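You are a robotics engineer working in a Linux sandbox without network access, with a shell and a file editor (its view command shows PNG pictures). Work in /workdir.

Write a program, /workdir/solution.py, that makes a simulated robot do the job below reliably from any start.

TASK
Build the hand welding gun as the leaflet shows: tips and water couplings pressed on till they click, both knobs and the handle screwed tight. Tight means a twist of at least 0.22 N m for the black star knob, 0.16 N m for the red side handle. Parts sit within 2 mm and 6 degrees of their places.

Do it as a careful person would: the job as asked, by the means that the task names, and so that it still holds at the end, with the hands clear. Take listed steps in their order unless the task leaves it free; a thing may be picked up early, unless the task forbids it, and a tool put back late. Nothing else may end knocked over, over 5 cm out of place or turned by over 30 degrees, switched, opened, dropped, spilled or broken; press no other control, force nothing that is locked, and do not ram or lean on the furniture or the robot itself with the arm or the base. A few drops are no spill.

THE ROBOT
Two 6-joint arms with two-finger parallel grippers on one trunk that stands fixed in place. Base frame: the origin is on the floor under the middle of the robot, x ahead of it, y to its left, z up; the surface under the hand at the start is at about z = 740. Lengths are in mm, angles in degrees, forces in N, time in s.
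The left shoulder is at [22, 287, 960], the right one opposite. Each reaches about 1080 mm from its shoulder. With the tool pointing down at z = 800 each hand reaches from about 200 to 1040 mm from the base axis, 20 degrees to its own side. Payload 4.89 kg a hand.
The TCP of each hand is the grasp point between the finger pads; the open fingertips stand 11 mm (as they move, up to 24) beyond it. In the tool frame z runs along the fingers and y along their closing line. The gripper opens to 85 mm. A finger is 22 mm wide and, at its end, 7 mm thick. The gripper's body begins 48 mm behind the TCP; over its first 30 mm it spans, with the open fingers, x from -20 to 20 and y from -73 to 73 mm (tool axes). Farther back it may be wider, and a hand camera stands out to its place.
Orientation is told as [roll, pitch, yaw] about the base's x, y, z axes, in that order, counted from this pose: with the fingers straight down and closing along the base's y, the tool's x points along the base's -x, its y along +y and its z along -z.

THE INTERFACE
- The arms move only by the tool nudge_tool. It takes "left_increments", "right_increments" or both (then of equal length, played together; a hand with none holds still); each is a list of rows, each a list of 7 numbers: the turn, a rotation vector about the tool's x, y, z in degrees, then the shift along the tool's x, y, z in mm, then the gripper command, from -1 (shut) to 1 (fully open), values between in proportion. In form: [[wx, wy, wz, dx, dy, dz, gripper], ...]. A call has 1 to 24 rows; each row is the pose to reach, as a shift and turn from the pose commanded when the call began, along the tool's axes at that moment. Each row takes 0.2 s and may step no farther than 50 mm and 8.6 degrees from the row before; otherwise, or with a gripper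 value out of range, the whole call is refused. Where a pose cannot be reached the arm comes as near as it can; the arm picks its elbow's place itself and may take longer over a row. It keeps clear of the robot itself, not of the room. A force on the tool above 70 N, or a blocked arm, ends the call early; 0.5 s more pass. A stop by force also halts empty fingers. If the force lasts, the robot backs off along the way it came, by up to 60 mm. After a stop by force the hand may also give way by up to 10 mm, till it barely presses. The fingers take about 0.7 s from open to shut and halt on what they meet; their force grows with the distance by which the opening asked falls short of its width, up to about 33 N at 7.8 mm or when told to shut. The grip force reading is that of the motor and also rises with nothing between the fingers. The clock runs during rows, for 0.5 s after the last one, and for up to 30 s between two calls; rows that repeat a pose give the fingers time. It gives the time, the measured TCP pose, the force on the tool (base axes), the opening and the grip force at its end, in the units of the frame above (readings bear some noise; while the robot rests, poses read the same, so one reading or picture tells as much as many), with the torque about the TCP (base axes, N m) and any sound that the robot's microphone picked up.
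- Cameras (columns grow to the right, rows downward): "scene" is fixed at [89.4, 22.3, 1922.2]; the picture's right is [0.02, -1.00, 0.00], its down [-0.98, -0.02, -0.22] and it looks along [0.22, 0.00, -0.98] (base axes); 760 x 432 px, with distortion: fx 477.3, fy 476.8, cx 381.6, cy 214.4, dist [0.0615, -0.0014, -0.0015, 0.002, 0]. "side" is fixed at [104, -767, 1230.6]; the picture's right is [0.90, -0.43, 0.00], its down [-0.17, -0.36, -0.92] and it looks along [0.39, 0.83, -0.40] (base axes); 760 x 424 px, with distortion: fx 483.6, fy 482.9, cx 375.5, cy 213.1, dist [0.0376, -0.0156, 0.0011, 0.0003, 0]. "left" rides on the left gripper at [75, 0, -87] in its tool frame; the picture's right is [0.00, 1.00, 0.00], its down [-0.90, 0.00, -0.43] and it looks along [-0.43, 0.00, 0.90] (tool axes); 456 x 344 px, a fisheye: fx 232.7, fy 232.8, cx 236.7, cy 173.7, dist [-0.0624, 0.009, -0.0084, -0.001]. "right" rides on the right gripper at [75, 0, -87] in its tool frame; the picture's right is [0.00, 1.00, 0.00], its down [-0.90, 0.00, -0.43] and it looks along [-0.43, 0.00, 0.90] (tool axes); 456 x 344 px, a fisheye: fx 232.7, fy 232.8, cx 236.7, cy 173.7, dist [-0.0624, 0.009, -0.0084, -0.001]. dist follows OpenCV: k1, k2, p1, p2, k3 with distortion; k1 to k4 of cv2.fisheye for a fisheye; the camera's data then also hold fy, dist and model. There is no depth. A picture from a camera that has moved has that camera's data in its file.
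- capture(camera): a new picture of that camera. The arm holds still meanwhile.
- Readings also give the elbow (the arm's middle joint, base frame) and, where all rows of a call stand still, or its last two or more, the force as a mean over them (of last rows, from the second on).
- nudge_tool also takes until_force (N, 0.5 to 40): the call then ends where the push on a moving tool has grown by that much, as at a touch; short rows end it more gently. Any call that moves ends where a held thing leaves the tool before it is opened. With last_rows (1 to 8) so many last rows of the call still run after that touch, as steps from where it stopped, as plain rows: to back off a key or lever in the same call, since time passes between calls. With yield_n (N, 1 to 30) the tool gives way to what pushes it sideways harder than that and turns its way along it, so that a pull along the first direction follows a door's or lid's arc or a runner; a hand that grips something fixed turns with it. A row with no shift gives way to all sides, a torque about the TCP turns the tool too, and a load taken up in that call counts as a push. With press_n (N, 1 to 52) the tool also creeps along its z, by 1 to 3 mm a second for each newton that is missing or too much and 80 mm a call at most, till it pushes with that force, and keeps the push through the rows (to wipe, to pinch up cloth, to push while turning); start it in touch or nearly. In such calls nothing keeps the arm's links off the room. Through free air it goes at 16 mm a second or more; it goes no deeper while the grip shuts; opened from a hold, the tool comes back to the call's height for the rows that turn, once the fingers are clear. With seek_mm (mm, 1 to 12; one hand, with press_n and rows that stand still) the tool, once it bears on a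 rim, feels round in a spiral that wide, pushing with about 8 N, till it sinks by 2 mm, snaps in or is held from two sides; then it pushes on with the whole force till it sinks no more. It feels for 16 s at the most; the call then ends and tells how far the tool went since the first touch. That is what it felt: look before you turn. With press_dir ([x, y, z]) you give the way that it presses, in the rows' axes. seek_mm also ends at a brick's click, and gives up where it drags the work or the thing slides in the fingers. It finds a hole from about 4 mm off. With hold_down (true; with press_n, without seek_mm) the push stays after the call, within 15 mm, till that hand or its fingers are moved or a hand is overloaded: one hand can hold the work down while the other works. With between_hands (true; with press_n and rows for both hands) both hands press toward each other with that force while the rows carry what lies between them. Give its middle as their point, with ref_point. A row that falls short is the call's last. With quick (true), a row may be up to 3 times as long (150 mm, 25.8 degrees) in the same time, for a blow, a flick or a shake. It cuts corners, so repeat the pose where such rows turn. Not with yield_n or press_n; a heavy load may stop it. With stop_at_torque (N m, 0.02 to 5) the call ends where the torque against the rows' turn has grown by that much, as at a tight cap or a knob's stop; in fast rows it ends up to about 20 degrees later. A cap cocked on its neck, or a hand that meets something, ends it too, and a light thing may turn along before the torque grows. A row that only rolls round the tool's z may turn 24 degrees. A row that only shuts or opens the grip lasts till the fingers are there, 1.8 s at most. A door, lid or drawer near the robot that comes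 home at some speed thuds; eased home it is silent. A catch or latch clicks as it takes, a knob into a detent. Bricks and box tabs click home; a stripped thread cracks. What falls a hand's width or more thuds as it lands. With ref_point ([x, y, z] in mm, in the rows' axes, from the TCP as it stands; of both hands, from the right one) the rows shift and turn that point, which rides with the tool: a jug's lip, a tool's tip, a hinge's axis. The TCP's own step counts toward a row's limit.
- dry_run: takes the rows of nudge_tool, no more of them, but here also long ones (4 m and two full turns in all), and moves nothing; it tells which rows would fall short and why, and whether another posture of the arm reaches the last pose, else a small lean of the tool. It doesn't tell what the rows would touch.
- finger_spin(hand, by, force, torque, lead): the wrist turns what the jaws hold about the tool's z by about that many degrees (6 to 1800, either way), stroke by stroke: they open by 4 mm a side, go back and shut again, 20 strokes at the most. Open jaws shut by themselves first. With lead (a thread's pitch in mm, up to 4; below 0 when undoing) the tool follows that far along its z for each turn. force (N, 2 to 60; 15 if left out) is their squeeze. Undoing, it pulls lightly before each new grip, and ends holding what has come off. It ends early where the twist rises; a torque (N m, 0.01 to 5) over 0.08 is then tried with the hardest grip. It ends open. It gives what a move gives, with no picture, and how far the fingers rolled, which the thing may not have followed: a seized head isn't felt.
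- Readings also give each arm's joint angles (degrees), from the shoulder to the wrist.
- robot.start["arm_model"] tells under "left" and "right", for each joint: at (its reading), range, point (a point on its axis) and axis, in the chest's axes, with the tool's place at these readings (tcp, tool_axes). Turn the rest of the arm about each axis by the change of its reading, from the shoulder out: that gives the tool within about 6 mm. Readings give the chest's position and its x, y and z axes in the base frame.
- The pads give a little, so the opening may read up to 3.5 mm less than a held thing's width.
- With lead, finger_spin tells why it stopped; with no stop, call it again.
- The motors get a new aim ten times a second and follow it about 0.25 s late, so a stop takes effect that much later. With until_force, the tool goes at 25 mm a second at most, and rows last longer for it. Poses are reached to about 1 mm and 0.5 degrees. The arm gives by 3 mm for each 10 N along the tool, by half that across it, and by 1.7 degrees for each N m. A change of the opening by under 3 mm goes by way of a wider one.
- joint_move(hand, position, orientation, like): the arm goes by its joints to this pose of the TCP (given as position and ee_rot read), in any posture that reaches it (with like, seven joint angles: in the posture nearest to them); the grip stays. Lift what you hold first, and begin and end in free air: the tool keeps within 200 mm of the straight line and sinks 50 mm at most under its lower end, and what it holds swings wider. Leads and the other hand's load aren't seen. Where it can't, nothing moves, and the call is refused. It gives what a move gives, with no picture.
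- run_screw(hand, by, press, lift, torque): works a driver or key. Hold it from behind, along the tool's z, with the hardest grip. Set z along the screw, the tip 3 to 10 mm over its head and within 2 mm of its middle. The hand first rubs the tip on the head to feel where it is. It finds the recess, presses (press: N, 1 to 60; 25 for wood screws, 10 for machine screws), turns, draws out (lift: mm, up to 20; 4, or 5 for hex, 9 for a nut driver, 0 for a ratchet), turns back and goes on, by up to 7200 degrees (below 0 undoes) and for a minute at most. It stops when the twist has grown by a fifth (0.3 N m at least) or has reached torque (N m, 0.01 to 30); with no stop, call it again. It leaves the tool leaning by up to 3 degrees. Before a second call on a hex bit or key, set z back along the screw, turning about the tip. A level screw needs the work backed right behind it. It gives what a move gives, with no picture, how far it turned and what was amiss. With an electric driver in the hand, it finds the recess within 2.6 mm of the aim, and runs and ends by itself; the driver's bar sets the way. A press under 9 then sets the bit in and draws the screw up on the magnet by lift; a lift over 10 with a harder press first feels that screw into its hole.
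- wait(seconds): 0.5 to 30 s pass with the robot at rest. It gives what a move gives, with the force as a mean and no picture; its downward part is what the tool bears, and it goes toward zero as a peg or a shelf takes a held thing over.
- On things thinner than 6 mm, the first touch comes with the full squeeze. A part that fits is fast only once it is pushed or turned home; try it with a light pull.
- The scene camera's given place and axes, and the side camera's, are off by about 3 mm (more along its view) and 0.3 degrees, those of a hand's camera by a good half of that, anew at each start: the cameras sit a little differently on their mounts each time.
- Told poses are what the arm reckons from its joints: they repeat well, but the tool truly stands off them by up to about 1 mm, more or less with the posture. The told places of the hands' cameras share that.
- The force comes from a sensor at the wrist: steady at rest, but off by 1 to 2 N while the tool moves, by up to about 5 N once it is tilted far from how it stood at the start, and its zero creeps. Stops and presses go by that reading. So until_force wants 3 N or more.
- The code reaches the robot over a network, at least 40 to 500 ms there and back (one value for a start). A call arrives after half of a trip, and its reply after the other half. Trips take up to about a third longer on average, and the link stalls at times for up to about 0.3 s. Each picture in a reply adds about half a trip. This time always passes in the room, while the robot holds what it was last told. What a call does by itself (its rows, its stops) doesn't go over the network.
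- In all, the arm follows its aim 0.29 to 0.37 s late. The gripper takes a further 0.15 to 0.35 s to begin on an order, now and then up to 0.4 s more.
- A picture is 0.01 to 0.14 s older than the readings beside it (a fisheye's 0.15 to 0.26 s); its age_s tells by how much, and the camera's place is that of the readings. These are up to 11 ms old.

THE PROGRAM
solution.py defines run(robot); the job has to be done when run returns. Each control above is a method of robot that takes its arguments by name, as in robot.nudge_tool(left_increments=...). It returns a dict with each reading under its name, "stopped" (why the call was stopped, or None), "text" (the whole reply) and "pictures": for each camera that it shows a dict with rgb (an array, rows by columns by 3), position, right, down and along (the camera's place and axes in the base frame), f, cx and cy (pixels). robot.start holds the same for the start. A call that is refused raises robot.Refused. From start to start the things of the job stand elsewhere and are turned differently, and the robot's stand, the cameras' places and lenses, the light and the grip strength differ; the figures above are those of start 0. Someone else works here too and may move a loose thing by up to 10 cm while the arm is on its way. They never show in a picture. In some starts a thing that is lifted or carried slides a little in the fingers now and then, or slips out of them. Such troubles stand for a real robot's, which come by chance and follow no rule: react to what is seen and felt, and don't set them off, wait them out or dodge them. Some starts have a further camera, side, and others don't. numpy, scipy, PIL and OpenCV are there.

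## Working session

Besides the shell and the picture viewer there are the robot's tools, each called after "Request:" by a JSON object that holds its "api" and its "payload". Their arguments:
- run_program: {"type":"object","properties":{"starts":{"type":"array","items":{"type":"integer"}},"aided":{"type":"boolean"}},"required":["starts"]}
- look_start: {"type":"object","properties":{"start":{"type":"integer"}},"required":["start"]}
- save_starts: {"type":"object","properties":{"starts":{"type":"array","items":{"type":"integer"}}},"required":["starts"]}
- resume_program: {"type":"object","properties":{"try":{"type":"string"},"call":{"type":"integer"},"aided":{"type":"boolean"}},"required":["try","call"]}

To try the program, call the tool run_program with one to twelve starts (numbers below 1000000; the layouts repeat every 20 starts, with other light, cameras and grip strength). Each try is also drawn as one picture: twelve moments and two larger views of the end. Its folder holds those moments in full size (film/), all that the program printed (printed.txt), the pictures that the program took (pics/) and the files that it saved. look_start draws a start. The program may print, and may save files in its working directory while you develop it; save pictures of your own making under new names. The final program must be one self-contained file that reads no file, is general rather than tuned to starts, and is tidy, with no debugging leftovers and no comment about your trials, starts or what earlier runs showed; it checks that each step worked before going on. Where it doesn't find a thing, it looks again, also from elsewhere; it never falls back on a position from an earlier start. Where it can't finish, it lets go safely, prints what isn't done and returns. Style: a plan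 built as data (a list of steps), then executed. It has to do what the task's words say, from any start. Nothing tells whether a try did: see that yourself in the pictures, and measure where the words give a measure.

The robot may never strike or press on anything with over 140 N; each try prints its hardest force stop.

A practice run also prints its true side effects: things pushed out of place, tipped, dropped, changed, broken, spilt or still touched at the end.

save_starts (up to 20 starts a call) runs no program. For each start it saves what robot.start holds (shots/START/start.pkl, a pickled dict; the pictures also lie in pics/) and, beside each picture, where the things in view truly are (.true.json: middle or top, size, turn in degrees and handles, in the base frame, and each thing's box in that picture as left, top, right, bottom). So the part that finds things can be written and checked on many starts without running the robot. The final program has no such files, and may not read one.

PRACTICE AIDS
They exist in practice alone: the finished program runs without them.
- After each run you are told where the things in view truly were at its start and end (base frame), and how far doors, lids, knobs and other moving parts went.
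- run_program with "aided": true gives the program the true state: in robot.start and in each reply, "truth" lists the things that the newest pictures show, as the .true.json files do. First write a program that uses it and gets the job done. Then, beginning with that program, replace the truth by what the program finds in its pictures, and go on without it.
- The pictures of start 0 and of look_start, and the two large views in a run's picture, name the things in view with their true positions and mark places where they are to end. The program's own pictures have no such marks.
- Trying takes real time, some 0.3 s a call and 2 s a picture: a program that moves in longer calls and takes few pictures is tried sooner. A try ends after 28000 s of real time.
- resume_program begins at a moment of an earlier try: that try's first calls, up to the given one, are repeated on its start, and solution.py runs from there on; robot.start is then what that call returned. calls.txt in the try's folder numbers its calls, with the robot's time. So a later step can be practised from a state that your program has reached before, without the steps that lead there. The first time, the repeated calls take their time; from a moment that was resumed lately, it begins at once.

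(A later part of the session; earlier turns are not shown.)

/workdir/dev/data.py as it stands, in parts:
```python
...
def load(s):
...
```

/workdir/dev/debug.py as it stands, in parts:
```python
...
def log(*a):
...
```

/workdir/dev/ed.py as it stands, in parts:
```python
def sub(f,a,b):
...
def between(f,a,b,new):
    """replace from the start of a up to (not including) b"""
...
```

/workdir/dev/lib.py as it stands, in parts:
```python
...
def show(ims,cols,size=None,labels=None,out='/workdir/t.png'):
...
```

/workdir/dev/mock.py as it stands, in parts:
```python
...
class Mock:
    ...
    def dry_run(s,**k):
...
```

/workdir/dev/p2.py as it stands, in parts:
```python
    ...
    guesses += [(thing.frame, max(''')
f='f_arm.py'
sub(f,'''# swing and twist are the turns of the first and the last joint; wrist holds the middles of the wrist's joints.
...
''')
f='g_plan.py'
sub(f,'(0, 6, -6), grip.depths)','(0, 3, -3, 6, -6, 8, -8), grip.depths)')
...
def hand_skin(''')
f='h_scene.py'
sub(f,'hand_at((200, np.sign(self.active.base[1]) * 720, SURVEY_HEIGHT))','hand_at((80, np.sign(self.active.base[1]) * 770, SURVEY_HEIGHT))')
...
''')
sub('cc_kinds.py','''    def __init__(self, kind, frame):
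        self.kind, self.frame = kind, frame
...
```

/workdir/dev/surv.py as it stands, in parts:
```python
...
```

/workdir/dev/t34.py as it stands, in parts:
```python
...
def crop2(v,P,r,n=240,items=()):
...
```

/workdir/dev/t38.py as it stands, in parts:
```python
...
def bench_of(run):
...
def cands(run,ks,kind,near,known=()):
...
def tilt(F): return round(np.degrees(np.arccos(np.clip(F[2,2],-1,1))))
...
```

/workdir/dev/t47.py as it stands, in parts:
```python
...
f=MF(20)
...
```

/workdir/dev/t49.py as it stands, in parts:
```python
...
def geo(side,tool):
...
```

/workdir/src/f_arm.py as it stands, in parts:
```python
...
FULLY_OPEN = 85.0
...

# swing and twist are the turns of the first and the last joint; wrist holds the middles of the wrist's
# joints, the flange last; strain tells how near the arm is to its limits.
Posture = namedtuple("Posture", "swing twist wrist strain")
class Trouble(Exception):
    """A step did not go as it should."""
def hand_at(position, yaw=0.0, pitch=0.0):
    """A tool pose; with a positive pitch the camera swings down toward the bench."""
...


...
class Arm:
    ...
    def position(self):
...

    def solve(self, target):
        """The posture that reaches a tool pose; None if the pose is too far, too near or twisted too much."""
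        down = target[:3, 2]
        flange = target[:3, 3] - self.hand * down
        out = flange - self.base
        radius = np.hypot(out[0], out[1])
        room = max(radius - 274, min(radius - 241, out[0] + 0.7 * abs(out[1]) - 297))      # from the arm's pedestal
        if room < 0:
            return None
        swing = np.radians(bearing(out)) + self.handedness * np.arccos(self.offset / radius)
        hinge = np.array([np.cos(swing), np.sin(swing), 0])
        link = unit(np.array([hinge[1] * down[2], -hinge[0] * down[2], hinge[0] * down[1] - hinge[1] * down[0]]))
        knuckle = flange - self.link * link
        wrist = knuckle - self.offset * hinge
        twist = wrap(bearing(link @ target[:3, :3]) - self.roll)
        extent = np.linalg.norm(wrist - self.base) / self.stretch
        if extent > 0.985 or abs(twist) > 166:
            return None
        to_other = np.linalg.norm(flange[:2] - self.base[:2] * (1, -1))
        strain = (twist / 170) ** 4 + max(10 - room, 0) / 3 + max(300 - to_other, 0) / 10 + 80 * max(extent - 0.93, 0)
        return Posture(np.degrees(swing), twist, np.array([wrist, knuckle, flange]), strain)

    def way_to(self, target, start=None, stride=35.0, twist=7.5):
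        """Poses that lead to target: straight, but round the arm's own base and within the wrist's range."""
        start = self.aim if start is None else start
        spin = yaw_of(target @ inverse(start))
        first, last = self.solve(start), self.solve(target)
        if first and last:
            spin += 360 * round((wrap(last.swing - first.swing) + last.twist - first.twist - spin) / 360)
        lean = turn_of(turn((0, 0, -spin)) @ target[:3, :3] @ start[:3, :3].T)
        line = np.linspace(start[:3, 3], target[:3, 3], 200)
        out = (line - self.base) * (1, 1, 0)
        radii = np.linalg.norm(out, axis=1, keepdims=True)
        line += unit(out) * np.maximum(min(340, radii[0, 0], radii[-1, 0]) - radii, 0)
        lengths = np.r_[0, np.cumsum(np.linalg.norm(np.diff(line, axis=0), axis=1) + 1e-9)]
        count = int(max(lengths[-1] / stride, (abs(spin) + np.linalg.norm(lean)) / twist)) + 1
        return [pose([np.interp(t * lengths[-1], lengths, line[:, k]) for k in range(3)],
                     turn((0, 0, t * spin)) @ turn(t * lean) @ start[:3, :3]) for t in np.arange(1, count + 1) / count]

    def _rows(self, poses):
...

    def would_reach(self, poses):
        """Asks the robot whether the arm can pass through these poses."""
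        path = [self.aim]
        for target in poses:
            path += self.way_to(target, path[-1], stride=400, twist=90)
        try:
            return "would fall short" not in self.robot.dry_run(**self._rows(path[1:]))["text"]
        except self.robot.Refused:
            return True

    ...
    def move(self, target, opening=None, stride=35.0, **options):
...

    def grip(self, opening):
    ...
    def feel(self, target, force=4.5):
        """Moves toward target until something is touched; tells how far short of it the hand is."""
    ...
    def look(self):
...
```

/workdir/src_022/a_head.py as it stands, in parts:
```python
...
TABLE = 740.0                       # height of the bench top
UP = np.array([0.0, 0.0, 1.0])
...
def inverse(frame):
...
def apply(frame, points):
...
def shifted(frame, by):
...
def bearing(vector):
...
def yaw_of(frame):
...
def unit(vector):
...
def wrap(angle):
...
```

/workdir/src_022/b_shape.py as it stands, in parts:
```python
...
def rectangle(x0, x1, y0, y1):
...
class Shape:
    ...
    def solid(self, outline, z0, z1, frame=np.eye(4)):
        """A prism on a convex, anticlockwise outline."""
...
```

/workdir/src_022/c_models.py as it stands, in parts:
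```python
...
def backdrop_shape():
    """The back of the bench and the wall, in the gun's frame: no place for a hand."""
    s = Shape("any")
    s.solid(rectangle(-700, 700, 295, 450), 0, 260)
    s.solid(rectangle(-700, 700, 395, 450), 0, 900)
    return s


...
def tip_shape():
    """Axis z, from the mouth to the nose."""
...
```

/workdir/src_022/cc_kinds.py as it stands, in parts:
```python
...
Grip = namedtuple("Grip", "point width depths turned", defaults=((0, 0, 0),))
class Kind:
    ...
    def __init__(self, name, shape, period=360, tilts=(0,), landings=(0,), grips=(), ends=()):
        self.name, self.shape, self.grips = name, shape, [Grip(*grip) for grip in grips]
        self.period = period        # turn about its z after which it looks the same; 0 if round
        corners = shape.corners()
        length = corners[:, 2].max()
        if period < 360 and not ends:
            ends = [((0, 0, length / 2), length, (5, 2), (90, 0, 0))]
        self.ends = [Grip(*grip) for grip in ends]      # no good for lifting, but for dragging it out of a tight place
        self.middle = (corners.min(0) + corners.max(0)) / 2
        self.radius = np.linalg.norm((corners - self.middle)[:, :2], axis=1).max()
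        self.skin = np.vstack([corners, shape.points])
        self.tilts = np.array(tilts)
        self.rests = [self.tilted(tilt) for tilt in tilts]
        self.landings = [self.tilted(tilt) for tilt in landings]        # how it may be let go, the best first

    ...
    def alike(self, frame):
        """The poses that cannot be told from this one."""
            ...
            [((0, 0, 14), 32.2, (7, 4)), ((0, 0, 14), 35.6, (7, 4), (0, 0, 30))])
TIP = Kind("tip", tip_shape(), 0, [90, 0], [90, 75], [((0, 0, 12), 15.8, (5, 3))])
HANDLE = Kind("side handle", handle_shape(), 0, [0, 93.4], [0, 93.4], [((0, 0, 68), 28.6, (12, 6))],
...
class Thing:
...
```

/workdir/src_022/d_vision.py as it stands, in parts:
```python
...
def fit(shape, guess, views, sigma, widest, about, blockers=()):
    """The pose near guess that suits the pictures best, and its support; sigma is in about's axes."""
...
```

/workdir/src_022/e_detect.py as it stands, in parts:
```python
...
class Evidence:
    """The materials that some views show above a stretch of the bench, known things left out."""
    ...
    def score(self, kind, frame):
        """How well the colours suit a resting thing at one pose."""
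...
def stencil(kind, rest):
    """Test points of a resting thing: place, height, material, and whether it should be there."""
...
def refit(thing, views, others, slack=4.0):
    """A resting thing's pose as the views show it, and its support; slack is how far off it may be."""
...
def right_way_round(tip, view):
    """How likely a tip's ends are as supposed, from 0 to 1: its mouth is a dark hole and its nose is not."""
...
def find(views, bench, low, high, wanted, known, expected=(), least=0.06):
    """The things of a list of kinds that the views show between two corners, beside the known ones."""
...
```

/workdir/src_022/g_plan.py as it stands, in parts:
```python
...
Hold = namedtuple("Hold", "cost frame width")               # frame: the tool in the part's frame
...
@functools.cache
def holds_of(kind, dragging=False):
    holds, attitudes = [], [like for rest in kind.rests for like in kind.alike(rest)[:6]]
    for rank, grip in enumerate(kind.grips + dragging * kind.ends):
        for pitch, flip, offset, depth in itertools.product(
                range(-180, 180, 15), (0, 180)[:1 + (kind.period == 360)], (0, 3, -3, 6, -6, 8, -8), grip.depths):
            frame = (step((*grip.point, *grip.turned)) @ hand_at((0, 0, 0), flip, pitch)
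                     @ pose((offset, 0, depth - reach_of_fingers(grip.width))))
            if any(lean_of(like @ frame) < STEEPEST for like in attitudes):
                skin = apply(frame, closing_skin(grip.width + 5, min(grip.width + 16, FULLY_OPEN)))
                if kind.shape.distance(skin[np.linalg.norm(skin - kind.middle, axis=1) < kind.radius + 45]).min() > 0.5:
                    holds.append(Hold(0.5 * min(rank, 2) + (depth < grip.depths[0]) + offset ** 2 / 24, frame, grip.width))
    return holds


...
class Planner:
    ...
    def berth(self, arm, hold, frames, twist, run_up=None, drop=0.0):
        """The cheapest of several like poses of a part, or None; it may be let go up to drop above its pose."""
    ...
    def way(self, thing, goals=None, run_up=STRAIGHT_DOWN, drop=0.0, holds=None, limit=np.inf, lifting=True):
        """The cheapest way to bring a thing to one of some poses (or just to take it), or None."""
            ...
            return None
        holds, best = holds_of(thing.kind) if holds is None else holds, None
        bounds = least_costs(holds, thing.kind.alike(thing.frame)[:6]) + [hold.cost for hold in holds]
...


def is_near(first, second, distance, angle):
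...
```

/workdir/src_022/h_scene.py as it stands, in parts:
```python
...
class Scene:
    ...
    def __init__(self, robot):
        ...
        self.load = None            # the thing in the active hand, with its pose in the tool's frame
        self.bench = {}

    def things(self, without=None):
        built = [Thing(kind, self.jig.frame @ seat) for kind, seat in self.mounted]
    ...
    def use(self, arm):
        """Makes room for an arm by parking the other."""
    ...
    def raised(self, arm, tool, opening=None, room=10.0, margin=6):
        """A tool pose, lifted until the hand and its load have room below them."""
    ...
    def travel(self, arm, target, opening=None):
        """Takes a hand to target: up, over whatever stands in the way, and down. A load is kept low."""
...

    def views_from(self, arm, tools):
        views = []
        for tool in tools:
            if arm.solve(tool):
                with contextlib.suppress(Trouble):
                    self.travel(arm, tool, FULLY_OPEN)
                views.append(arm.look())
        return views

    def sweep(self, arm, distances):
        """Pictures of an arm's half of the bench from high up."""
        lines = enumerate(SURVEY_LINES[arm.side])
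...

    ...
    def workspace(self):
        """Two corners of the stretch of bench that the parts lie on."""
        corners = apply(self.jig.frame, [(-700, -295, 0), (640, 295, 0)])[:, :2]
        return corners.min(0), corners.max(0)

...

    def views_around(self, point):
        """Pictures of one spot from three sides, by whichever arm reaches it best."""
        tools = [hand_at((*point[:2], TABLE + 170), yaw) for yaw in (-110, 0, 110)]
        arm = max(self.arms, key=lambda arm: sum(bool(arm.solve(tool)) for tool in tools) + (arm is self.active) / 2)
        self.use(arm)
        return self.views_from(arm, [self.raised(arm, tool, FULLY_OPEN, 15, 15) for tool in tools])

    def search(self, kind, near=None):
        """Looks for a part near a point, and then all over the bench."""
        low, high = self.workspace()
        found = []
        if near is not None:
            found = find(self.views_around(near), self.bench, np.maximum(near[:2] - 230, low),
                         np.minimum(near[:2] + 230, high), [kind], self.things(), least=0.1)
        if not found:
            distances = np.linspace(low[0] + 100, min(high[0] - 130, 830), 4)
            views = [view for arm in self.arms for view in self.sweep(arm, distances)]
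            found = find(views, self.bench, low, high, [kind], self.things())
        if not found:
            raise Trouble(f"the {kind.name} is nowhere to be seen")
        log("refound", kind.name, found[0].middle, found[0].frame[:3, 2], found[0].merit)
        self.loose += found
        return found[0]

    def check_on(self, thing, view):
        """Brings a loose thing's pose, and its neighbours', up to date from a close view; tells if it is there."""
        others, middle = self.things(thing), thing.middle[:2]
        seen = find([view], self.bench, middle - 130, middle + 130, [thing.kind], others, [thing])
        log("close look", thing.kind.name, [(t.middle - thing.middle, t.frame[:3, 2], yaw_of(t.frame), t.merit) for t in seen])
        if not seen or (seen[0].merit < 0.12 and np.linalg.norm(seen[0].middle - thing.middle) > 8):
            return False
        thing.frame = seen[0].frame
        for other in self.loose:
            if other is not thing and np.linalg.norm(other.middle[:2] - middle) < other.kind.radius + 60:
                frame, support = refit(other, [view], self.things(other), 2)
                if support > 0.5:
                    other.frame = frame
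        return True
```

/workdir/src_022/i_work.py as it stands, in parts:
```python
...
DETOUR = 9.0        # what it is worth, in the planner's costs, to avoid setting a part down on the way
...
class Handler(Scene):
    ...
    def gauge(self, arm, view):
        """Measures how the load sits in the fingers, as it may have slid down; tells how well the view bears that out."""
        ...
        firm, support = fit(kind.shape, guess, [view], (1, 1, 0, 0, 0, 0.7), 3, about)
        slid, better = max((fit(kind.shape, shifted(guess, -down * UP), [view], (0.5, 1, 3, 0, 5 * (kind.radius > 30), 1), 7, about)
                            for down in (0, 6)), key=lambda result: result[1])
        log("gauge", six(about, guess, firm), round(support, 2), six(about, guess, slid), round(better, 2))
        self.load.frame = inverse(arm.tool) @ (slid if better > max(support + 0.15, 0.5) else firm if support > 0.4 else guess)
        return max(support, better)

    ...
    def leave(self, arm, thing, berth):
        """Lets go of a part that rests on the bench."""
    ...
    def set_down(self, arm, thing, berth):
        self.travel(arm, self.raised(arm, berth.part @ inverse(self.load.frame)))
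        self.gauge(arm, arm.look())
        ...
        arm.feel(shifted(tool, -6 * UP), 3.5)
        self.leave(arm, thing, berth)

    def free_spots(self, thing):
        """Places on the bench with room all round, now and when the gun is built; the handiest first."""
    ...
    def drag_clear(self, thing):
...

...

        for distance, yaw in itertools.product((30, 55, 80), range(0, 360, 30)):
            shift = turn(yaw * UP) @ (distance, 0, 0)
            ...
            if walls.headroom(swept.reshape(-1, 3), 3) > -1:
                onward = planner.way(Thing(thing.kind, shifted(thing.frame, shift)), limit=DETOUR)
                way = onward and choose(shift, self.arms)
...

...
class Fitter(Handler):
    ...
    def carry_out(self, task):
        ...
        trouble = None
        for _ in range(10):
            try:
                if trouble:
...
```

```bash
cd /workdir/dev; cat > t51.py <<'E'
from t49 import *
def more(side,tool):
    g=geo(side,tool); arm=g['arm']; sgn=np.sign(arm.base[1]); P=np.array([g['wr'],g['kn'],g['heel']])
    side_lean=np.degrees(np.arcsin(g['down']@g['hinge']))*np.sign(-arm.offset)
    return dict(sl=side_lean,room=g['room'],wx=P[0,0],wy=P[0,1]*sgn,wz=P[0,2],kx=P[1,0],ky=P[1,1]*sgn,hx=P[2,0],hy=P[2,1]*sgn,hz=P[2,2],other=g['other'],ext=100*g['ext'],tw=g['tw'])
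OK=[more(s,t) for s,t,q,e,w,sh in R if w=='ok']
BAD=[(w,s,sh,more(s,t)) for s,t,q,e,w,sh in R if 'body' in w or 'other' in w]
if __name__=='__main__':
  print(np.sort([round(o['sl']) for o in OK])[-40:],np.sort([round(o['sl']) for o in OK])[:20])
  for w,s,sh,m in sorted(BAD,key=lambda b:b[3]['sl']):
    if m['room']>-5: print(w[:14],s[0],sh,' '.join(f'{k}{v:.0f}' for k,v in m.items()))
  print()
  for m in sorted(OK,key=lambda m:m['hx'])[:25]: print(' '.join(f'{k}{v:.0f}' for k,v in m.items()))
E
python3 t51.py
```

```text
[51 51 51 52 52 52 53 54 54 55 55 56 56 56 56 57 57 57 57 57 57 58 58 58 59 59 59 59 59 59 59 60 60 60 60 60 60 60 62 62] [-62 -62 -62 -62 -62 -62 -62 -62 -61 -60 -60 -60 -60 -60 -60 -60 -60 -60 -60 -60]
the robot's bo l 258.0 sl-45 room-4 wx-5 wy538 wz1050 kx112 ky603 hx64 hy690 hz1039 other1110 ext20 tw-99
the robot's bo l 48.0 sl-37 room15 wx70 wy573 wz930 kx204 ky564 hx210 hy652 hz977 other1082 ext19 tw132
the robot's bo l 16.0 sl-36 room37 wx125 wy548 wz986 kx245 ky487 hx290 hy576 hz988 other1022 ext18 tw-56
the robot's bo r 30.0 sl-28 room35 wx203 wy432 wz983 kx215 ky299 hx313 hy307 hz965 other770 ext18 tw-68
the other arm l 33.0 sl-14 room557 wx425 wy-201 wz1073 kx310 ky-269 hx360 hy-355 hz1080 other307 ext89 tw106
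the other arm l 21.0 sl17 room612 wx404 wy-304 wz1121 kx283 ky-362 hx315 hy-429 hz1054 other255 ext100 tw163
the robot's bo r 12.0 sl23 room146 wx198 wy130 wz899 kx77 ky73 hx110 hy3 hz963 other426 ext40 tw-25
the robot's bo r 44.0 sl23 room123 wx176 wy118 wz837 kx51 ky70 hx69 hy23 hz923 other443 ext42 tw155
the robot's bo l 5.0 sl30 room14 wx165 wy514 wz995 kx254 ky414 hx329 hy480 hz999 other940 ext18 tw-95
the other arm l 6.0 sl30 room484 wx331 wy-166 wz1083 kx209 ky-223 hx251 hy-313 hz1083 other219 ext80 tw91
the robot's bo r 36.0 sl34 room34 wx203 wy427 wz951 kx210 ky294 hx307 hy299 hz972 other760 ext18 tw143
the robot's bo l 19.0 sl35 room26 wx177 wy244 wz843 kx66 ky170 hx97 hy123 hz925 other544 ext30 tw-147
the robot's bo r 34.0 sl36 room225 wx198 wy52 wz879 kx72 ky5 hx103 hy-77 hz927 other346 ext49 tw133
the robot's bo r 8.0 sl37 room165 wx271 wy133 wz853 kx163 ky54 hx200 hy4 hz931 other446 ext46 tw154
the other arm l 40.0 sl37 room517 wx313 wy-251 wz1004 kx187 ky-298 hx209 hy-356 hz926 other162 ext88 tw-26
the robot's bo r 25.0 sl38 room4 wx179 wy400 wz1006 kx156 ky268 hx244 hy253 hz1051 other697 ext16 tw-50
the robot's bo r 16.0 sl38 room8 wx182 wy405 wz922 kx166 ky272 hx255 hy262 hz967 other709 ext16 tw129
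the robot's bo r 31.0 sl38 room69 wx134 wy178 wz841 kx6 ky139 hx24 hy79 hz918 other500 ext34 tw153
the other arm r 91.0 sl44 room589 wx335 wy-283 wz1096 kx210 ky-332 hx246 hy-423 hz1075 other186 ext94 tw-107
the robot's bo r 15.0 sl44 room78 wx176 wy192 wz849 kx57 ky131 hx88 hy69 hz921 other490 ext34 tw146
the robot's bo r 40.0 sl46 room163 wx294 wy176 wz836 kx197 ky83 hx248 hy30 hz904 other488 ext44 tw143
the robot's bo r 5.0 sl53 room45 wx221 wy291 wz854 kx138 ky187 hx203 hy135 hz910 other573 ext28 tw130
the other arm r 56.0 sl54 room578 wx355 wy-278 wz979 kx232 ky-330 hx264 hy-408 hz925 other205 ext93 tw52
the robot's bo r 15.0 sl57 room505 wx706 wy357 wz840 kx693 ky223 hx777 hy215 hz893 other958 ext81 tw115
the robot's bo r 6.0 sl57 room188 wx250 wy119 wz843 kx136 ky48 hx182 hy-25 hz893 other413 ext46 tw136
the robot's bo l 10.0 sl58 room377 wx562 wy331 wz881 kx539 ky199 hx630 hy182 hz918 other830 ext63 tw-115
the robot's bo r 17.0 sl58 room422 wx402 wy-36 wz892 kx295 ky-116 hx351 hy-191 hz928 other370 ext70 tw115
the robot's bo l 21.0 sl58 room317 wx188 wy-44 wz879 kx59 ky-80 hx84 hy-170 hz914 other251 ext60 tw-114
the robot's bo l 10.0 sl58 room230 wx250 wy77 wz875 kx133 ky12 hx179 hy-70 hz909 other370 ext49 tw-113
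the robot's bo l 20.0 sl58 room383 wx533 wy624 wz904 kx586 ky501 hx673 hy538 hz937 other1137 ext63 tw-112
the robot's bo l 15.0 sl59 room504 wx449 wy-84 wz912 kx343 ky-166 hx402 hy-242 hz940 other386 ext78 tw-108
the robot's bo l 10.0 sl59 room565 wx755 wy377 wz900 kx747 ky244 hx845 hy237 hz918 other1024 ext86 tw-102
the robot's bo r 48.0 sl60 room460 wx648 wy379 wz888 kx639 ky245 hx737 hy238 hz904 other944 ext73 tw101
the robot's bo r 9.0 sl60 room590 wx431 wy-237 wz916 kx315 ky-303 hx363 hy-389 hz932 other305 ext93 tw101
the robot's bo r 6.0 sl60 room506 wx608 wy97 wz927 kx540 ky-18 hx626 hy-69 hz942 other666 ext78 tw100
the robot's bo l 8.0 sl62 room280 wx448 wy575 wz913 kx498 ky451 hx590 hy488 hz900 other1051 ext51 tw-93

sl-37 room100 wx-78 wy671 wz1001 kx40 ky735 hx9 hy790 hz923 other1211 ext35 tw26
sl-41 room84 wx-46 wy663 wz973 kx77 ky717 hx51 hy778 hz898 other1198 ext33 tw30
sl38 room215 wx171 wy56 wz918 kx42 ky17 hx68 hy-69 hz963 other351 ext47 tw129
sl25 room125 wx174 wy145 wz1006 kx50 ky94 hx80 hy21 hz1069 other442 ext37 tw-28
sl44 room299 wx191 wy-20 wz1005 kx63 ky-58 hx90 hy-152 hz985 other270 ext56 tw73
sl41 room329 wx196 wy-54 wz944 kx67 ky-91 hx93 hy-182 hz978 other241 ext60 tw118
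sl45 room104 wx172 wy192 wz986 kx52 ky133 hx96 hy44 hz974 other465 ext31 tw80
sl-23 room254 wx-25 wy869 wz1020 kx107 ky894 hx97 hy947 hz936 other1367 ext56 tw14
sl26 room176 wx198 wy116 wz1072 kx76 ky61 hx116 hy-27 hz1100 other397 ext43 tw-56
sl44 room284 wx213 wy4 wz964 kx87 ky-42 hx121 hy-135 hz949 other292 ext54 tw78
sl-25 room222 wx-1 wy839 wz994 kx131 ky858 hx123 hy912 hz911 other1334 ext52 tw15
sl-19 room75 wx12 wy646 wz1138 kx143 ky674 hx124 hy763 hz1097 other1185 ext36 tw-144
sl32 room85 wx187 wy219 wz987 kx73 ky148 hx124 hy67 hz1016 other491 ext29 tw152
sl45 room88 wx186 wy219 wz941 kx72 ky148 hx125 hy64 hz938 other488 ext29 tw88
sl40 room335 wx224 wy-53 wz905 kx98 ky-97 hx128 hy-185 hz943 other245 ext62 tw122
sl28 room215 wx224 wy66 wz975 kx103 ky10 hx136 hy-63 hz1035 other365 ext48 tw32
sl25 room183 wx216 wy117 wz977 kx97 ky56 hx140 hy-29 hz1006 other399 ext42 tw-53
sl-20 room64 wx26 wy636 wz1043 kx158 ky657 hx144 hy748 hz1004 other1171 ext29 tw-141
sl32 room415 wx248 wy-142 wz1030 kx121 ky-184 hx148 hy-264 hz975 other179 ext73 tw39
sl32 room4 wx179 wy312 wz923 kx89 ky213 hx151 hy157 hz978 other584 ext20 tw141
sl27 room212 wx228 wy91 wz1035 kx109 ky30 hx154 hy-56 hz1012 other375 ext46 tw63
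sl31 room87 wx205 wy227 wz942 kx97 ky146 hx154 hy71 hz975 other500 ext30 tw157
sl43 room272 wx238 wy24 wz1032 kx115 ky-31 hx155 hy-118 hz1004 other316 ext54 tw-67
sl36 room308 wx241 wy-10 wz1032 kx117 ky-62 hx156 hy-154 hz1027 other283 ext58 tw-53
sl30 room309 wx245 wy-10 wz1092 kx122 ky-63 hx161 hy-154 hz1086 other284 ext59 tw-97
```

```bash
cd /workdir/src; sed -n '221,240p' c_models.py; cat b_shape.py | sed -n 1,150p | grep -n "def \|^class" 
```

```text
def reach_of_fingers(opening):
    """How far the fingertips stand beyond the TCP."""
    return np.sqrt(57.5 ** 2 - (opening / 2 - 5.7) ** 2) - 33.2


def gripper_boxes(opening):
    """The hand as boxes (x0, x1, y0, y1, z0, z1) in the tool's frame; fingers first, camera last."""
    tip, inner = reach_of_fingers(opening), opening / 2
    finger = [(11, inner, inner + 7.5, tip - 20, tip),
              (11, inner, inner + 13, tip - 38, tip - 20),
              (14, inner + 2, inner + 31, tip - 58, tip - 38),
              (20, min(inner + 2, 12), max(inner + 31, 62), -80, tip - 48)]
    boxes = [(-x, x, *sorted((k * y0, k * y1)), z0, z1) for x, y0, y1, z0, z1 in finger for k in (1, -1)]
    return boxes + [(-30, 30, -40, 40, -90, -62), (-42, 42, -42, 42, -200, -80), (40, 95, -20, 20, -115, -70)]
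5:def rectangle(x0, x1, y0, y1):
9:def arc(x, y, radius, start=0.0, end=360.0, count=12):
14:def across(axis):
20:def circle(centre, radius, axis, count):
31:class Shape:
34:    def __init__(self, colour):
40:    def _add(self, points, tangents):
44:    def line(self, corners, z, spacing=3.0, frame=np.eye(4)):
51:    def ring(self, centre, radius, axis=UP, count=24):
54:    def solid(self, outline, z0, z1, frame=np.eye(4)):
64:    def block(self, x0, x1, y0, y1, z0, z1, rounded=1.0, spacing=3.0):
71:    def rod(self, start, end, radius, rims="", samples=4, taper=0.0):
84:    def post(self, x, y, radius, z0, z1, rims="", samples=4, taper=0.0):
87:    def dome(self, radius, z0, z1):
92:    def hole(self, x, y, radius, z0, z1):
97:    def edges(self, eye):
115:    def hides(self, points, eye, margin=-0.6):
125:    def distance(self, points):
129:    def corners(self):
132:    def relief(self, frame, cell=1.0, border=0):
```

```bash
cd /workdir/dev; python3 - <<'E'
from ed import *
# ---- arm
sub('f_arm.py',"""# swing and twist are the turns of the first and the last joint; wrist holds the middles of the wrist's
# joints, the flange last; strain tells how near the arm is to its limits.""",
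"""# swing and twist are the turns of the first and the last joint; wrist holds the middles of the wrist's
# three joints; strain tells how near the arm is to its limits.""")
between('f_arm.py',"        down = target[:3, 2]\n        flange","    def way_to(",'''        down = target[:3, 2]
        heel = target[:3, 3] - self.hand * down
        out = heel - self.base
        radius = np.hypot(out[0], out[1])
        room = max(radius - 274, min(radius - 241, out[0] + 0.7 * abs(out[1]) - 297))      # from the arm's pedestal
        if room < 0:
            return None
        swing = np.radians(bearing(out)) + self.handedness * np.arccos(self.offset / radius)
        hinge = np.array([np.cos(swing), np.sin(swing), 0])
        link = unit(np.array([hinge[1] * down[2], -hinge[0] * down[2], hinge[0] * down[1] - hinge[1] * down[0]]))
        knuckle = heel - self.link * link
        wrist = knuckle - self.offset * hinge
        twist = wrap(bearing(link @ target[:3, :3]) - self.roll)
        extent = np.linalg.norm(wrist - self.base) / self.stretch
        if extent > 0.985 or abs(twist) > 166:
            return None
        to_other = np.linalg.norm(heel[:2] - self.base[:2] * (1, -1))
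        folded = -np.sign(self.offset) * down @ hinge
        excesses = ((10 - room) / 3, (300 - to_other) / 10, 80 * (extent - 0.94), 30 * (folded - 0.77), (150 - knuckle[0]) / 40)
        strain = (twist / 170) ** 4 + sum(max(excess, 0) for excess in excesses)
        return Posture(np.degrees(swing), twist, np.array([wrist, knuckle, heel]), strain)

    def nearest(self, target):
        """A tool pose within reach, moved toward the arm's base or away from it if need be; or None."""
        outward = unit((target[:3, 3] - self.base) * (1, 1, 0))
        return next(filter(self.solve, (shifted(target, by * outward) for by in (0, -30, 30, -60, 60, -90, 90))), None)

''')
# ---- kinds
sub('cc_kinds.py',"""        if period < 360 and not ends:
            ends = [((0, 0, length / 2), length, (5, 2), (90, 0, 0))]
        self.ends = [Grip(*grip) for grip in ends]      # no good for lifting, but for dragging it out of a tight place
""","""        self.compact = period < 360 and not ends
        if self.compact:
            ends = [((0, 0, length / 2), length, (5, 2), (90, 0, 0))]
        self.ends = [Grip(*grip) for grip in ends]      # for getting it out of a tight place; they lift only a compact part
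""")
sub('cc_kinds.py','tip_shape(), 0, [90, 0], [90, 75]','tip_shape(), 0, [90, 0, 180], [90, 75]')
sub('g_plan.py',"def holds_of(kind, dragging=False):","def holds_of(kind, with_ends=False):")
sub('g_plan.py',"kind.grips + dragging * kind.ends","kind.grips + with_ends * kind.ends")
sub('g_plan.py',"""                    holds.append(Hold(0.5 * min(rank, 2) + (depth < grip.depths[0]) + offset ** 2 / 24, frame, grip.width))""",
"""                    cost = (2.5 if grip in kind.ends else rank / 2) + (depth < grip.depths[0]) + offset ** 2 / 24
                    holds.append(Hold(cost, frame, grip.width))""")
sub('g_plan.py',"holds, best = holds_of(thing.kind) if holds is None else holds, None","holds, best = holds_of(thing.kind, thing.kind.compact) if holds is None else holds, None")
sub('c_models.py',"""    s.solid(rectangle(-700, 700, 295, 450), 0, 260)
    s.solid(rectangle(-700, 700, 395, 450), 0, 900)
""","""    s.solid(rectangle(380, 700, 285, 480), 0, 260)
    s.solid(rectangle(-700, 700, 425, 480), 0, 900)
""")
# ---- scene
sub('h_scene.py',"""        self.bench = {}

""","""        self.bench = {}             # the bench's colour in each hand's pictures
        self.slants = itertools.cycle((0, 35, -35))

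""")
between('h_scene.py',"    def views_from(self","    def sweep(self",'''    def views_from(self, arm, tools):
        self.use(arm)
        views = []
        for tool in map(arm.nearest, tools):
            if tool is not None:
                with contextlib.suppress(Trouble):
                    self.travel(arm, self.raised(arm, tool, FULLY_OPEN, 15, 15), FULLY_OPEN)
                views.append(arm.look())
        return views

''')
sub('h_scene.py',"[(-700, -295, 0), (640, 295, 0)]","[(-700, -295, 0), (640, 425, 0)]")
between('h_scene.py',"    def views_around(self",None,'''    def views_around(self, point):
        """Pictures of one spot from three sides, others each time, by whichever arm reaches it best."""
        tools = [hand_at((*point[:2], TABLE + 170), yaw) for yaw in next(self.slants) + np.array((-110, 0, 110))]
        arm = max(self.arms, key=lambda arm: sum(bool(arm.solve(tool)) for tool in tools) + (arm is self.active) / 2)
        return self.views_from(arm, tools)

    def find_near(self, kind, point, known, views=(), expected=()):
        """Looks round a point for a part; gives it, or None."""
        low, high = self.workspace()
        found = find([*views, *self.views_around(point)], self.bench, np.maximum(point[:2] - 230, low),
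                     np.minimum(point[:2] + 230, high), [kind], known, expected, least=0.1)
        return next(iter(found), None)

    def leads(self, kind, near):
        """Where a part may be: where it was last, or else where something like it shows on the bench."""
        if near is not None:
            yield near
        low, high = self.workspace()
        for first in (100, 160):
            distances = np.linspace(low[0] + first, min(low[0] + first + 420, 860), 4)
            views = [view for arm in self.arms for view in self.sweep(arm, distances)]
            yield from (thing.middle for thing in find(views, self.bench, low, high, [kind] * 3, self.things(), least=0.05))

    def search(self, kind, near=None):
        for point in self.leads(kind, near):
            thing = self.find_near(kind, point, self.things())
            if thing:
                log("refound", kind.name, thing.middle, thing.frame[:3, 2], thing.merit)
                self.loose.append(thing)
                return thing
        raise Trouble(f"the {kind.name} is nowhere to be seen")

    def check_on(self, thing, view):
        """Brings a loose thing's pose, and its neighbours', up to date from a close view; tells if it is there."""
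        kind, others, middle = thing.kind, self.things(thing), thing.middle[:2]
        seen = next(iter(find([view], self.bench, middle - 90 - kind.radius / 2, middle + 90 + kind.radius / 2, [kind], others, [thing])), None)
        log("close look", kind.name, seen and (seen.middle - thing.middle, seen.frame[:3, 2], yaw_of(seen.frame), seen.merit))
        if not seen or not any(is_near(like, seen.frame, 8, 25) for like in kind.alike(thing.frame)):
            seen = self.find_near(kind, middle, others, [view], [thing])
            log("second look", kind.name, seen and (seen.middle - thing.middle, seen.frame[:3, 2], yaw_of(seen.frame), seen.merit))
        if not seen:
            return False
        thing.frame = seen.frame
        for other in self.loose:
            if other is not thing and np.linalg.norm(other.middle[:2] - middle) < other.kind.radius + 60:
                frame, support = refit(other, [view], self.things(other), 2)
                if support > 0.5:
                    other.frame = frame
        return True
''')
# ---- work
between('i_work.py',"        slid, better = max((fit(",'        log("gauge"','''        spare = apply(guess, kind.skin)[:, 2].max() - about[2, 3]
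        freedom = (0.5, 1, 3, 0, 5 * (not kind.compact), 1)
        slid, better = max((fit(kind.shape, shifted(guess, -down * UP), [view], freedom, 7, about)
                            for down in (0, 6, 12, 18) if down <= max(spare, 6)), key=lambda result: result[1])
''')
sub('i_work.py',"slid if better > max(support + 0.15, 0.5)","slid if better > max(support + 0.15, 0.45)")
between('i_work.py',"        self.travel(arm, self.raised(arm, berth.part @ inverse(self.load.frame)))","        self.leave(arm, thing, berth)\n\n    def free_spots",'''        self.travel(arm, self.raised(arm, berth.part @ inverse(self.load.frame), room=25))
        self.gauge(arm, arm.look())
        tool = berth.part @ inverse(self.load.frame)
        arm.move(shifted(tool, (arm.position[2] - tool[2, 3]) * UP))
        arm.feel(shifted(tool, -6 * UP), 3.5)
''')
sub('i_work.py',"itertools.product((30, 55, 80), range(0, 360, 30))","itertools.product((30, 55, 80, 120), range(0, 360, 30))")
sub('i_work.py',"shifted(thing.frame, shift)), limit=DETOUR)","shifted(thing.frame, shift)), limit=2 * DETOUR)")
sub('i_work.py',"        for _ in range(10):\n            try:","        for _ in range(14):\n            try:")
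sub('f_arm.py','''            return "would fall short" not in self.robot.dry_run(**self._rows(path[1:]))["text"]
''','''            text = self.robot.dry_run(**self._rows(path[1:]))["text"]
            if "would fall short" in text: log("dry", len(path) - 1, text[:170])
            return "would fall short" not in text
''')
E
cat > t52.py <<'E'
from t49 import *
for w0 in ('ok','bad'):
    S=[f.arms[s=='right'].solve(t) for s,t,q,e,w,sh in R if (w=='ok')==(w0=='ok')]
    print(w0,len(S),'none',sum(p is None for p in S),np.histogram([p.strain for p in S if p],[0,.5,1,2,3,5,100])[0])
E
python3 t52.py
```

```text
ok 3058 none 37 [2594  279   44   60   26   18]
bad 106 none 72 [ 7  2  3 14  3  5]
```

```bash
cd /workdir/dev; python3 - <<'E'
from ed import *
between('h_scene.py',"    def views_from(self","    def sweep(self",'''    def views_from(self, arm, tools):
        self.use(arm)
        tools = [self.raised(arm, tool, FULLY_OPEN, 15, 15) for tool in map(arm.nearest, tools) if tool is not None]
        views = []
        for tool in filter(arm.solve, tools):
            with contextlib.suppress(Trouble):
                self.travel(arm, tool, FULLY_OPEN)
            views.append(arm.look())
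        return views

''')
E
cat t25.py; cat > t41.py <<'E'
from t38 import *
for run,near,kss in [('22:81',(365,235),([180,181,182],[184,185,186],[188,189,190],[183],[187],[191],[196],[198],[183,184,185,186])),('22:81',(390,62),([214,215,216],[213],[217])),('22:96',(312,188),([159,160,161],[162,163,164],[165,166,167]))]:
  for ks in kss:
    V,ev,C=cands(run,ks,TIP,near)
    C=[t for t in C if np.linalg.norm(t.middle[:2]-near)<30]
    print(run,ks,' | '.join(f'{tilt(t.frame)} {t.middle[:2].round()} {bearing(t.frame[:3,2]):.0f} s{ev.score(TIP,t.frame):.2f} m{t.merit:.2f}' for t in C[:4]))
E
python3 t41.py
```

```text
from surv import *
PARTS=[t.kind for t in PLAN]
NAME={'flanged bush':BUSH,'long copper arm':LONG_ARM,'short copper arm':SHORT_ARM,'air cylinder':CYLINDER,'clevis pin':PIN,'copper shunt':SHUNT,'steel collar':COLLAR,'nylon spacer':SPACER,'yellow side plate':PLATE,'black star knob':KNOB,'copper gun tip':TIP}
def inventory(run):
    hi,lo=calibrated(run); G=trueG(start_of(run)); bench=benches(hi)
    known=[Thing(JIG,G),Thing(BACKDROP,G)]; c=apply(G,[(-700,-295,0),(640,295,0)])[:,:2]
    return hi,known,find(hi,bench,c.min(0),c.max(0),[LEAFLET,RACK,TRAY]+PARTS,known)
def one(run):
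    s=start_of(run); t0=time.time(); hi,known,found=inventory(run); G=trueG(s); o=[]
    for t in truth(s):
        f=min([f for f in found if f.kind is NAME[t['name']]],key=lambda f:np.linalg.norm(f.middle[:2]-t['centre'][:2]),default=None)
        d=np.linalg.norm(f.middle[:2]-t['centre'][:2]) if f else 999
        if d>3.5: o.append(f"MISS {t['name']} {d:.0f}")
        elif f.kind in (LONG_ARM,SHORT_ARM,SHUNT) and abs(wrap(yaw_of(f.frame)-t['yaw']))>5: o.append(f"YAW {t['name']}")
    print(run,f'{time.time()-t0:.0f}s',len(found),'leaf',*[f'{(inverse(G)@k.frame)[:2,3].round()} {yaw_of(k.frame):.0f} {k.merit:.2f}' for k in found if k.kind is LEAFLET],o,[f'{f.kind.name[:7]} {f.merit:.2f}' for f in sorted(found,key=lambda f:f.merit)[:3]],[(f.kind.name,round(f.frame[2,2],1)) for f in found if f.frame[2,2]<.9 and f.kind is not TIP],flush=True)
    return s,[(t.kind.name,t.frame) for t in known+found]
if __name__=='__main__':
    import multiprocessing as mp
    with mp.Pool(2) as p: W=dict(p.map(one,sys.argv[1:] or SURV,1))
    if not sys.argv[1:]: pickle.dump(W,open('worlds.pkl','wb'))
22:81 [180, 181, 182] 90 [355. 240.] 95 s0.77 m0.15 | 90 [361. 239.] 39 s0.74 m0.15 | 90 [354. 232.] -111 s0.79 m0.14 | 90 [351. 235.] -171 s0.76 m0.14
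22:81 [184, 185, 186] 90 [356. 241.] 83 s0.74 m0.17 | 90 [356. 229.] -85 s0.76 m0.16 | 90 [361. 232.] -45 s0.75 m0.15 | 90 [362. 236.] 1 s0.72 m0.15
22:81 [188, 189, 190] 90 [362. 235.] -7 s0.71 m0.16 | 90 [351. 234.] -178 s0.78 m0.16 | 90 [351. 235.] 179 s0.78 m0.16 | 90 [359. 240.] 65 s0.79 m0.16
22:81 [183] 0 [370. 236.] 0 s0.91 m0.11 | 0 [381. 238.] 0 s1.00 m0.07 | 0 [367. 250.] 0 s0.90 m0.05 | 0 [358. 209.] 0 s0.98 m0.05
22:81 [187] 0 [369. 234.] 0 s0.84 m0.11 | 90 [354. 235.] 180 s0.75 m0.10 | 90 [361. 238.] 70 s0.62 m0.10 | 90 [360. 240.] 87 s0.58 m0.09
22:81 [191] 0 [353. 211.] 0 s0.94 m0.07 | 0 [382. 236.] 0 s0.99 m0.05 | 90 [356. 235.] 13 s0.67 m0.03 | 90 [356. 236.] -3 s0.69 m0.03
22:81 [196] 0 [369. 234.] 0 s0.92 m0.14 | 0 [381. 240.] 0 s0.99 m0.07 | 90 [350. 241.] 77 s0.68 m0.06 | 0 [353. 211.] 0 s0.95 m0.06
22:81 [198] 0 [372. 236.] 0 s0.93 m0.15 | 0 [383. 245.] 0 s0.81 m0.07 | 90 [350. 239.] 88 s0.74 m0.05 | 90 [358. 236.] -9 s0.61 m0.04
22:81 [183, 184, 185, 186] 90 [351. 237.] 179 s0.73 m0.13 | 90 [356. 241.] 86 s0.69 m0.12 | 90 [356. 229.] -88 s0.69 m0.11 | 0 [371. 236.] 0 s0.85 m0.06
22:81 [214, 215, 216] 90 [390.  65.] 78 s0.81 m0.17 | 90 [390.  54.] -84 s0.73 m0.16 | 90 [385.  60.] 179 s0.81 m0.16 | 90 [386.  54.] -123 s0.73 m0.15
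22:81 [213] 0 [402.  58.] 0 s0.91 m0.11 | 90 [382.  65.] 82 s0.70 m0.05 | 0 [414.  67.] 0 s0.99 m0.04 | 90 [381.  58.] 129 s0.62 m0.03
22:81 [217] 90 [388.  58.] -98 s0.86 m0.15 | 90 [387.  58.] -122 s0.83 m0.15 | 90 [390.  58.] -77 s0.83 m0.11 | 0 [390.  69.] 0 s0.70 m0.11
22:96 [159, 160, 161] 90 [309. 189.] -98 s0.68 m0.19 | 90 [309. 191.] 83 s0.67 m0.18 | 90 [310. 192.] 69 s0.65 m0.18 | 90 [311. 188.] -156 s0.77 m0.16
22:96 [162, 163, 164] 90 [310. 191.] 89 s0.68 m0.19 | 90 [310. 192.] 70 s0.66 m0.19 | 90 [310. 187.] -89 s0.70 m0.18 | 90 [312. 188.] -126 s0.87 m0.18
22:96 [165, 166, 167] 90 [314. 187.] -113 s0.91 m0.25 | 90 [310. 188.] -92 s0.70 m0.18 | 90 [309. 192.] 71 s0.61 m0.18 | 90 [310. 191.] 91 s0.68 m0.18
```

```bash
cd /workdir/dev; cat > t53.py <<'E'
from t38 import *
def detail(run,ks,kind,near,r=30,top=8):
    V=[lv(run,k) for k in ks]; near=np.array(near[:2],float)
    ev=Evidence(V,bench_of(run),near-130,near+130,[]); out=[]
    for rest in range(len(kind.rests)):
        for frame,score in ev.search(kind,rest,6):
            t=Thing(kind,frame)
            if np.linalg.norm(t.middle[:2]-near)>r: continue
            fr,sup=refit(t,V,[],4); u=Thing(kind,fr)
            out.append((f'{tilt(frame)} {t.middle[:2].round()} {bearing(frame[:3,2]):.0f} s{score:.2f} -> {u.middle[:2].round()} {bearing(fr[:3,2]):.0f} s{ev.score(kind,fr):.2f} sup{sup:.2f} rw{min([right_way_round(u,v) for v in V]) if kind is TIP else 1:.2f}',frame,fr,score))
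    out.sort(key=lambda o:-o[3])
    for o in out[:top]: print('  ',o[0])
    return V,ev,out
if __name__=='__main__':
  ims=[]
  for run,ks,near in [('22:96',[159,160,161],(312,188)),('22:81',[180,181,182],(358,236)),('22:81',[183],(358,236))]:
    print(run,ks); V,ev,out=detail(run,ks,TIP,near)
    for o in out[:2]:
        for v in V: ims.append(crop2(v,np.r_[near,750],25,items=[(TIP.shape,o[2])]))
  for rest in (1,2):
    print(stencil(TIP,rest))
  show(ims,6)
E
python3 t53.py
```

```text
22:96 [159, 160, 161]
   0 [333. 203.] 0 s0.97 -> [332. 203.] 0 s0.96 sup0.07 rw1.00
   180 [333. 199.] 0 s0.95 -> [331. 197.] 0 s0.89 sup0.06 rw1.00
   90 [313. 187.] -105 s0.91 -> [309. 189.] -98 s0.68 sup0.42 rw1.00
   90 [314. 189.] 90 s0.89 -> [309. 191.] 83 s0.67 sup0.41 rw1.00
   90 [314. 189.] 60 s0.88 -> [310. 192.] 69 s0.65 sup0.41 rw1.00
   90 [314. 188.] -135 s0.86 -> [311. 188.] -156 s0.77 sup0.38 rw1.00
   90 [315. 189.] -75 s0.85 -> [310. 187.] -90 s0.70 sup0.37 rw1.00
   90 [315. 190.] 30 s0.83 -> [313. 191.] 39 s0.81 sup0.35 rw1.00
22:81 [180, 181, 182]
   180 [373. 245.] 0 s0.97 -> [369. 242.] 0 s0.84 sup0.14 rw1.00
   0 [373. 247.] 0 s0.96 -> [369. 249.] 0 s0.92 sup0.14 rw1.00
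   90 [356. 237.] 90 s0.85 -> [355. 240.] 95 s0.77 sup0.39 rw1.00
   90 [356. 236.] 45 s0.83 -> [361. 239.] 39 s0.74 sup0.39 rw1.00
   90 [356. 235.] -120 s0.83 -> [354. 232.] -111 s0.79 sup0.37 rw1.00
   90 [357. 236.] 0 s0.83 -> [361. 235.] -35 s0.74 sup0.31 rw1.00
   90 [356. 235.] -90 s0.83 -> [356. 231.] -99 s0.79 sup0.36 rw1.00
   90 [355. 236.] -180 s0.82 -> [351. 235.] -171 s0.76 sup0.36 rw1.00
22:81 [183]
   180 [373. 245.] 0 s0.98 -> [379. 242.] 0 s0.99 sup0.09 rw0.53
   0 [379. 241.] 0 s0.97 -> [381. 238.] 0 s1.00 sup0.15 rw1.00
   180 [353. 209.] 0 s0.96 -> [349. 213.] 0 s0.94 sup0.10 rw0.47
   0 [357. 207.] 0 s0.96 -> [358. 209.] 0 s0.98 sup0.11 rw1.00
   180 [359. 247.] 0 s0.93 -> [358. 249.] 0 s0.92 sup0.11 rw0.45
   0 [363. 247.] 0 s0.92 -> [367. 250.] 0 s0.90 sup0.12 rw1.00
   180 [367. 235.] 0 s0.92 -> [368. 235.] 0 s0.89 sup0.21 rw0.19
   0 [369. 235.] 0 s0.91 -> [370. 236.] 0 s0.91 sup0.28 rw1.00
(array([[-11,  -5],
       [ 11,   5],
       [ -5,  11],
       [  5, -11],
       [-11,   4],
       [ -4, -11],
       [  4,  11],
       [ 11,  -4],
       [ -8,  -8],
       [  0,   0],
       [  0,   0],
       [  0,   0],
       [  0,   0],
       [  0,   0],
       [  0,   0],
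       [  0,   0],
       [  0,   0],
       [ -8,   7],
       [  7,   8],
       [  8,  -8],
       [-11,  -1],
       [ -1,  11],
       [  0, -11],
       [ 11,   0],
       [-10,   6],
       [ -9,  -6],
       [ -7,   9],
       [ -6, -10],
       [  6,  -9],
       [  6,  10],
       [  9,  -6],
       [  9,   6],
       [-11,  -3],
       [-11,   1],
       [ -3,  11],
       [ -2, -11],
       [  1,  11],
       [  2, -11],
       [ 11,  -2],
       [ 11,   2]]), array([17.7, 17.7, 17.7, 17.7, 17.7, 17.7, 17.7, 17.7, 17.7, 22.9, 22.9, 22.9, 22.9, 22.9, 22.9, 22.9, 22.9, 17.7, 17.7, 17.7, 17.7, 17.7, 17.7, 17.7, 17.7, 17.7, 17.7, 17.7, 17.7, 17.7, 17.7, 17.7,
       17.7, 17.7, 17.7, 17.7, 17.7, 17.7, 17.7, 17.7]), array(['copper', 'copper', 'copper', 'copper', 'copper', 'copper', 'copper', 'copper', 'copper', 'copper', 'copper', 'copper', 'copper', 'copper', 'copper', 'copper', 'copper', 'copper', 'copper',
       'copper', 'copper', 'copper', 'copper', 'copper', 'copper', 'copper', 'copper', 'copper', 'copper', 'copper', 'copper', 'copper', 'copper', 'copper', 'copper', 'copper', 'copper', 'copper',
       'copper', 'copper'], dtype=object), (False, False, False, False, False, False, False, False, False, False, False, False, False, False, False, False, False, False, False, False, False, False, False, False, False, False, False, False, False, False, False, False, False, False, False, False, False, False, False, False))
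(array([[-11,  -5],
       [ 11,   5],
       [ -5,  11],
       [  5, -11],
       [-11,   4],
       [ -4, -11],
       [  4,  11],
       [ 11,  -4],
       [ -8,  -8],
       [  0,   0],
       [  0,   0],
       [  0,   0],
       [  0,   0],
       [  0,   0],
       [  0,   0],
       [  0,   0],
       [  0,   0],
       [ -8,   7],
       [  7,   8],
       [  8,  -8],
       [-11,  -1],
       [ -1,  11],
       [  0, -11],
       [ 11,   0],
       [-10,   6],
       [ -9,  -6],
       [ -7,   9],
       [ -6, -10],
       [  6,  -9],
       [  6,  10],
       [  9,  -6],
       [  9,   6],
       [-11,  -3],
       [-11,   1],
       [ -3,  11],
       [ -2, -11],
       [  1,  11],
       [  2, -11],
       [ 11,  -2],
       [ 11,   2]]), array([22.9, 22.9, 22.9, 22.9, 22.9, 22.9, 22.9, 22.9, 22.9, 22.9, 22.9, 22.9, 22.9, 22.9, 22.9, 22.9, 22.9, 22.9, 22.9, 22.9, 22.9, 22.9, 22.9, 22.9, 22.9, 22.9, 22.9, 22.9, 22.9, 22.9, 22.9, 22.9,
       22.9, 22.9, 22.9, 22.9, 22.9, 22.9, 22.9, 22.9]), array(['copper', 'copper', 'copper', 'copper', 'copper', 'copper', 'copper', 'copper', 'copper', 'copper', 'copper', 'copper', 'copper', 'copper', 'copper', 'copper', 'copper', 'copper', 'copper',
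       'copper', 'copper', 'copper', 'copper', 'copper', 'copper', 'copper', 'copper', 'copper', 'copper', 'copper', 'copper', 'copper', 'copper', 'copper', 'copper', 'copper', 'copper', 'copper',
       'copper', 'copper'], dtype=object), (False, False, False, False, False, False, False, False, False, False, False, False, False, False, False, False, False, False, False, False, False, False, False, False, False, False, False, False, False, False, False, False, False, False, False, False, False, False, False, False))
```

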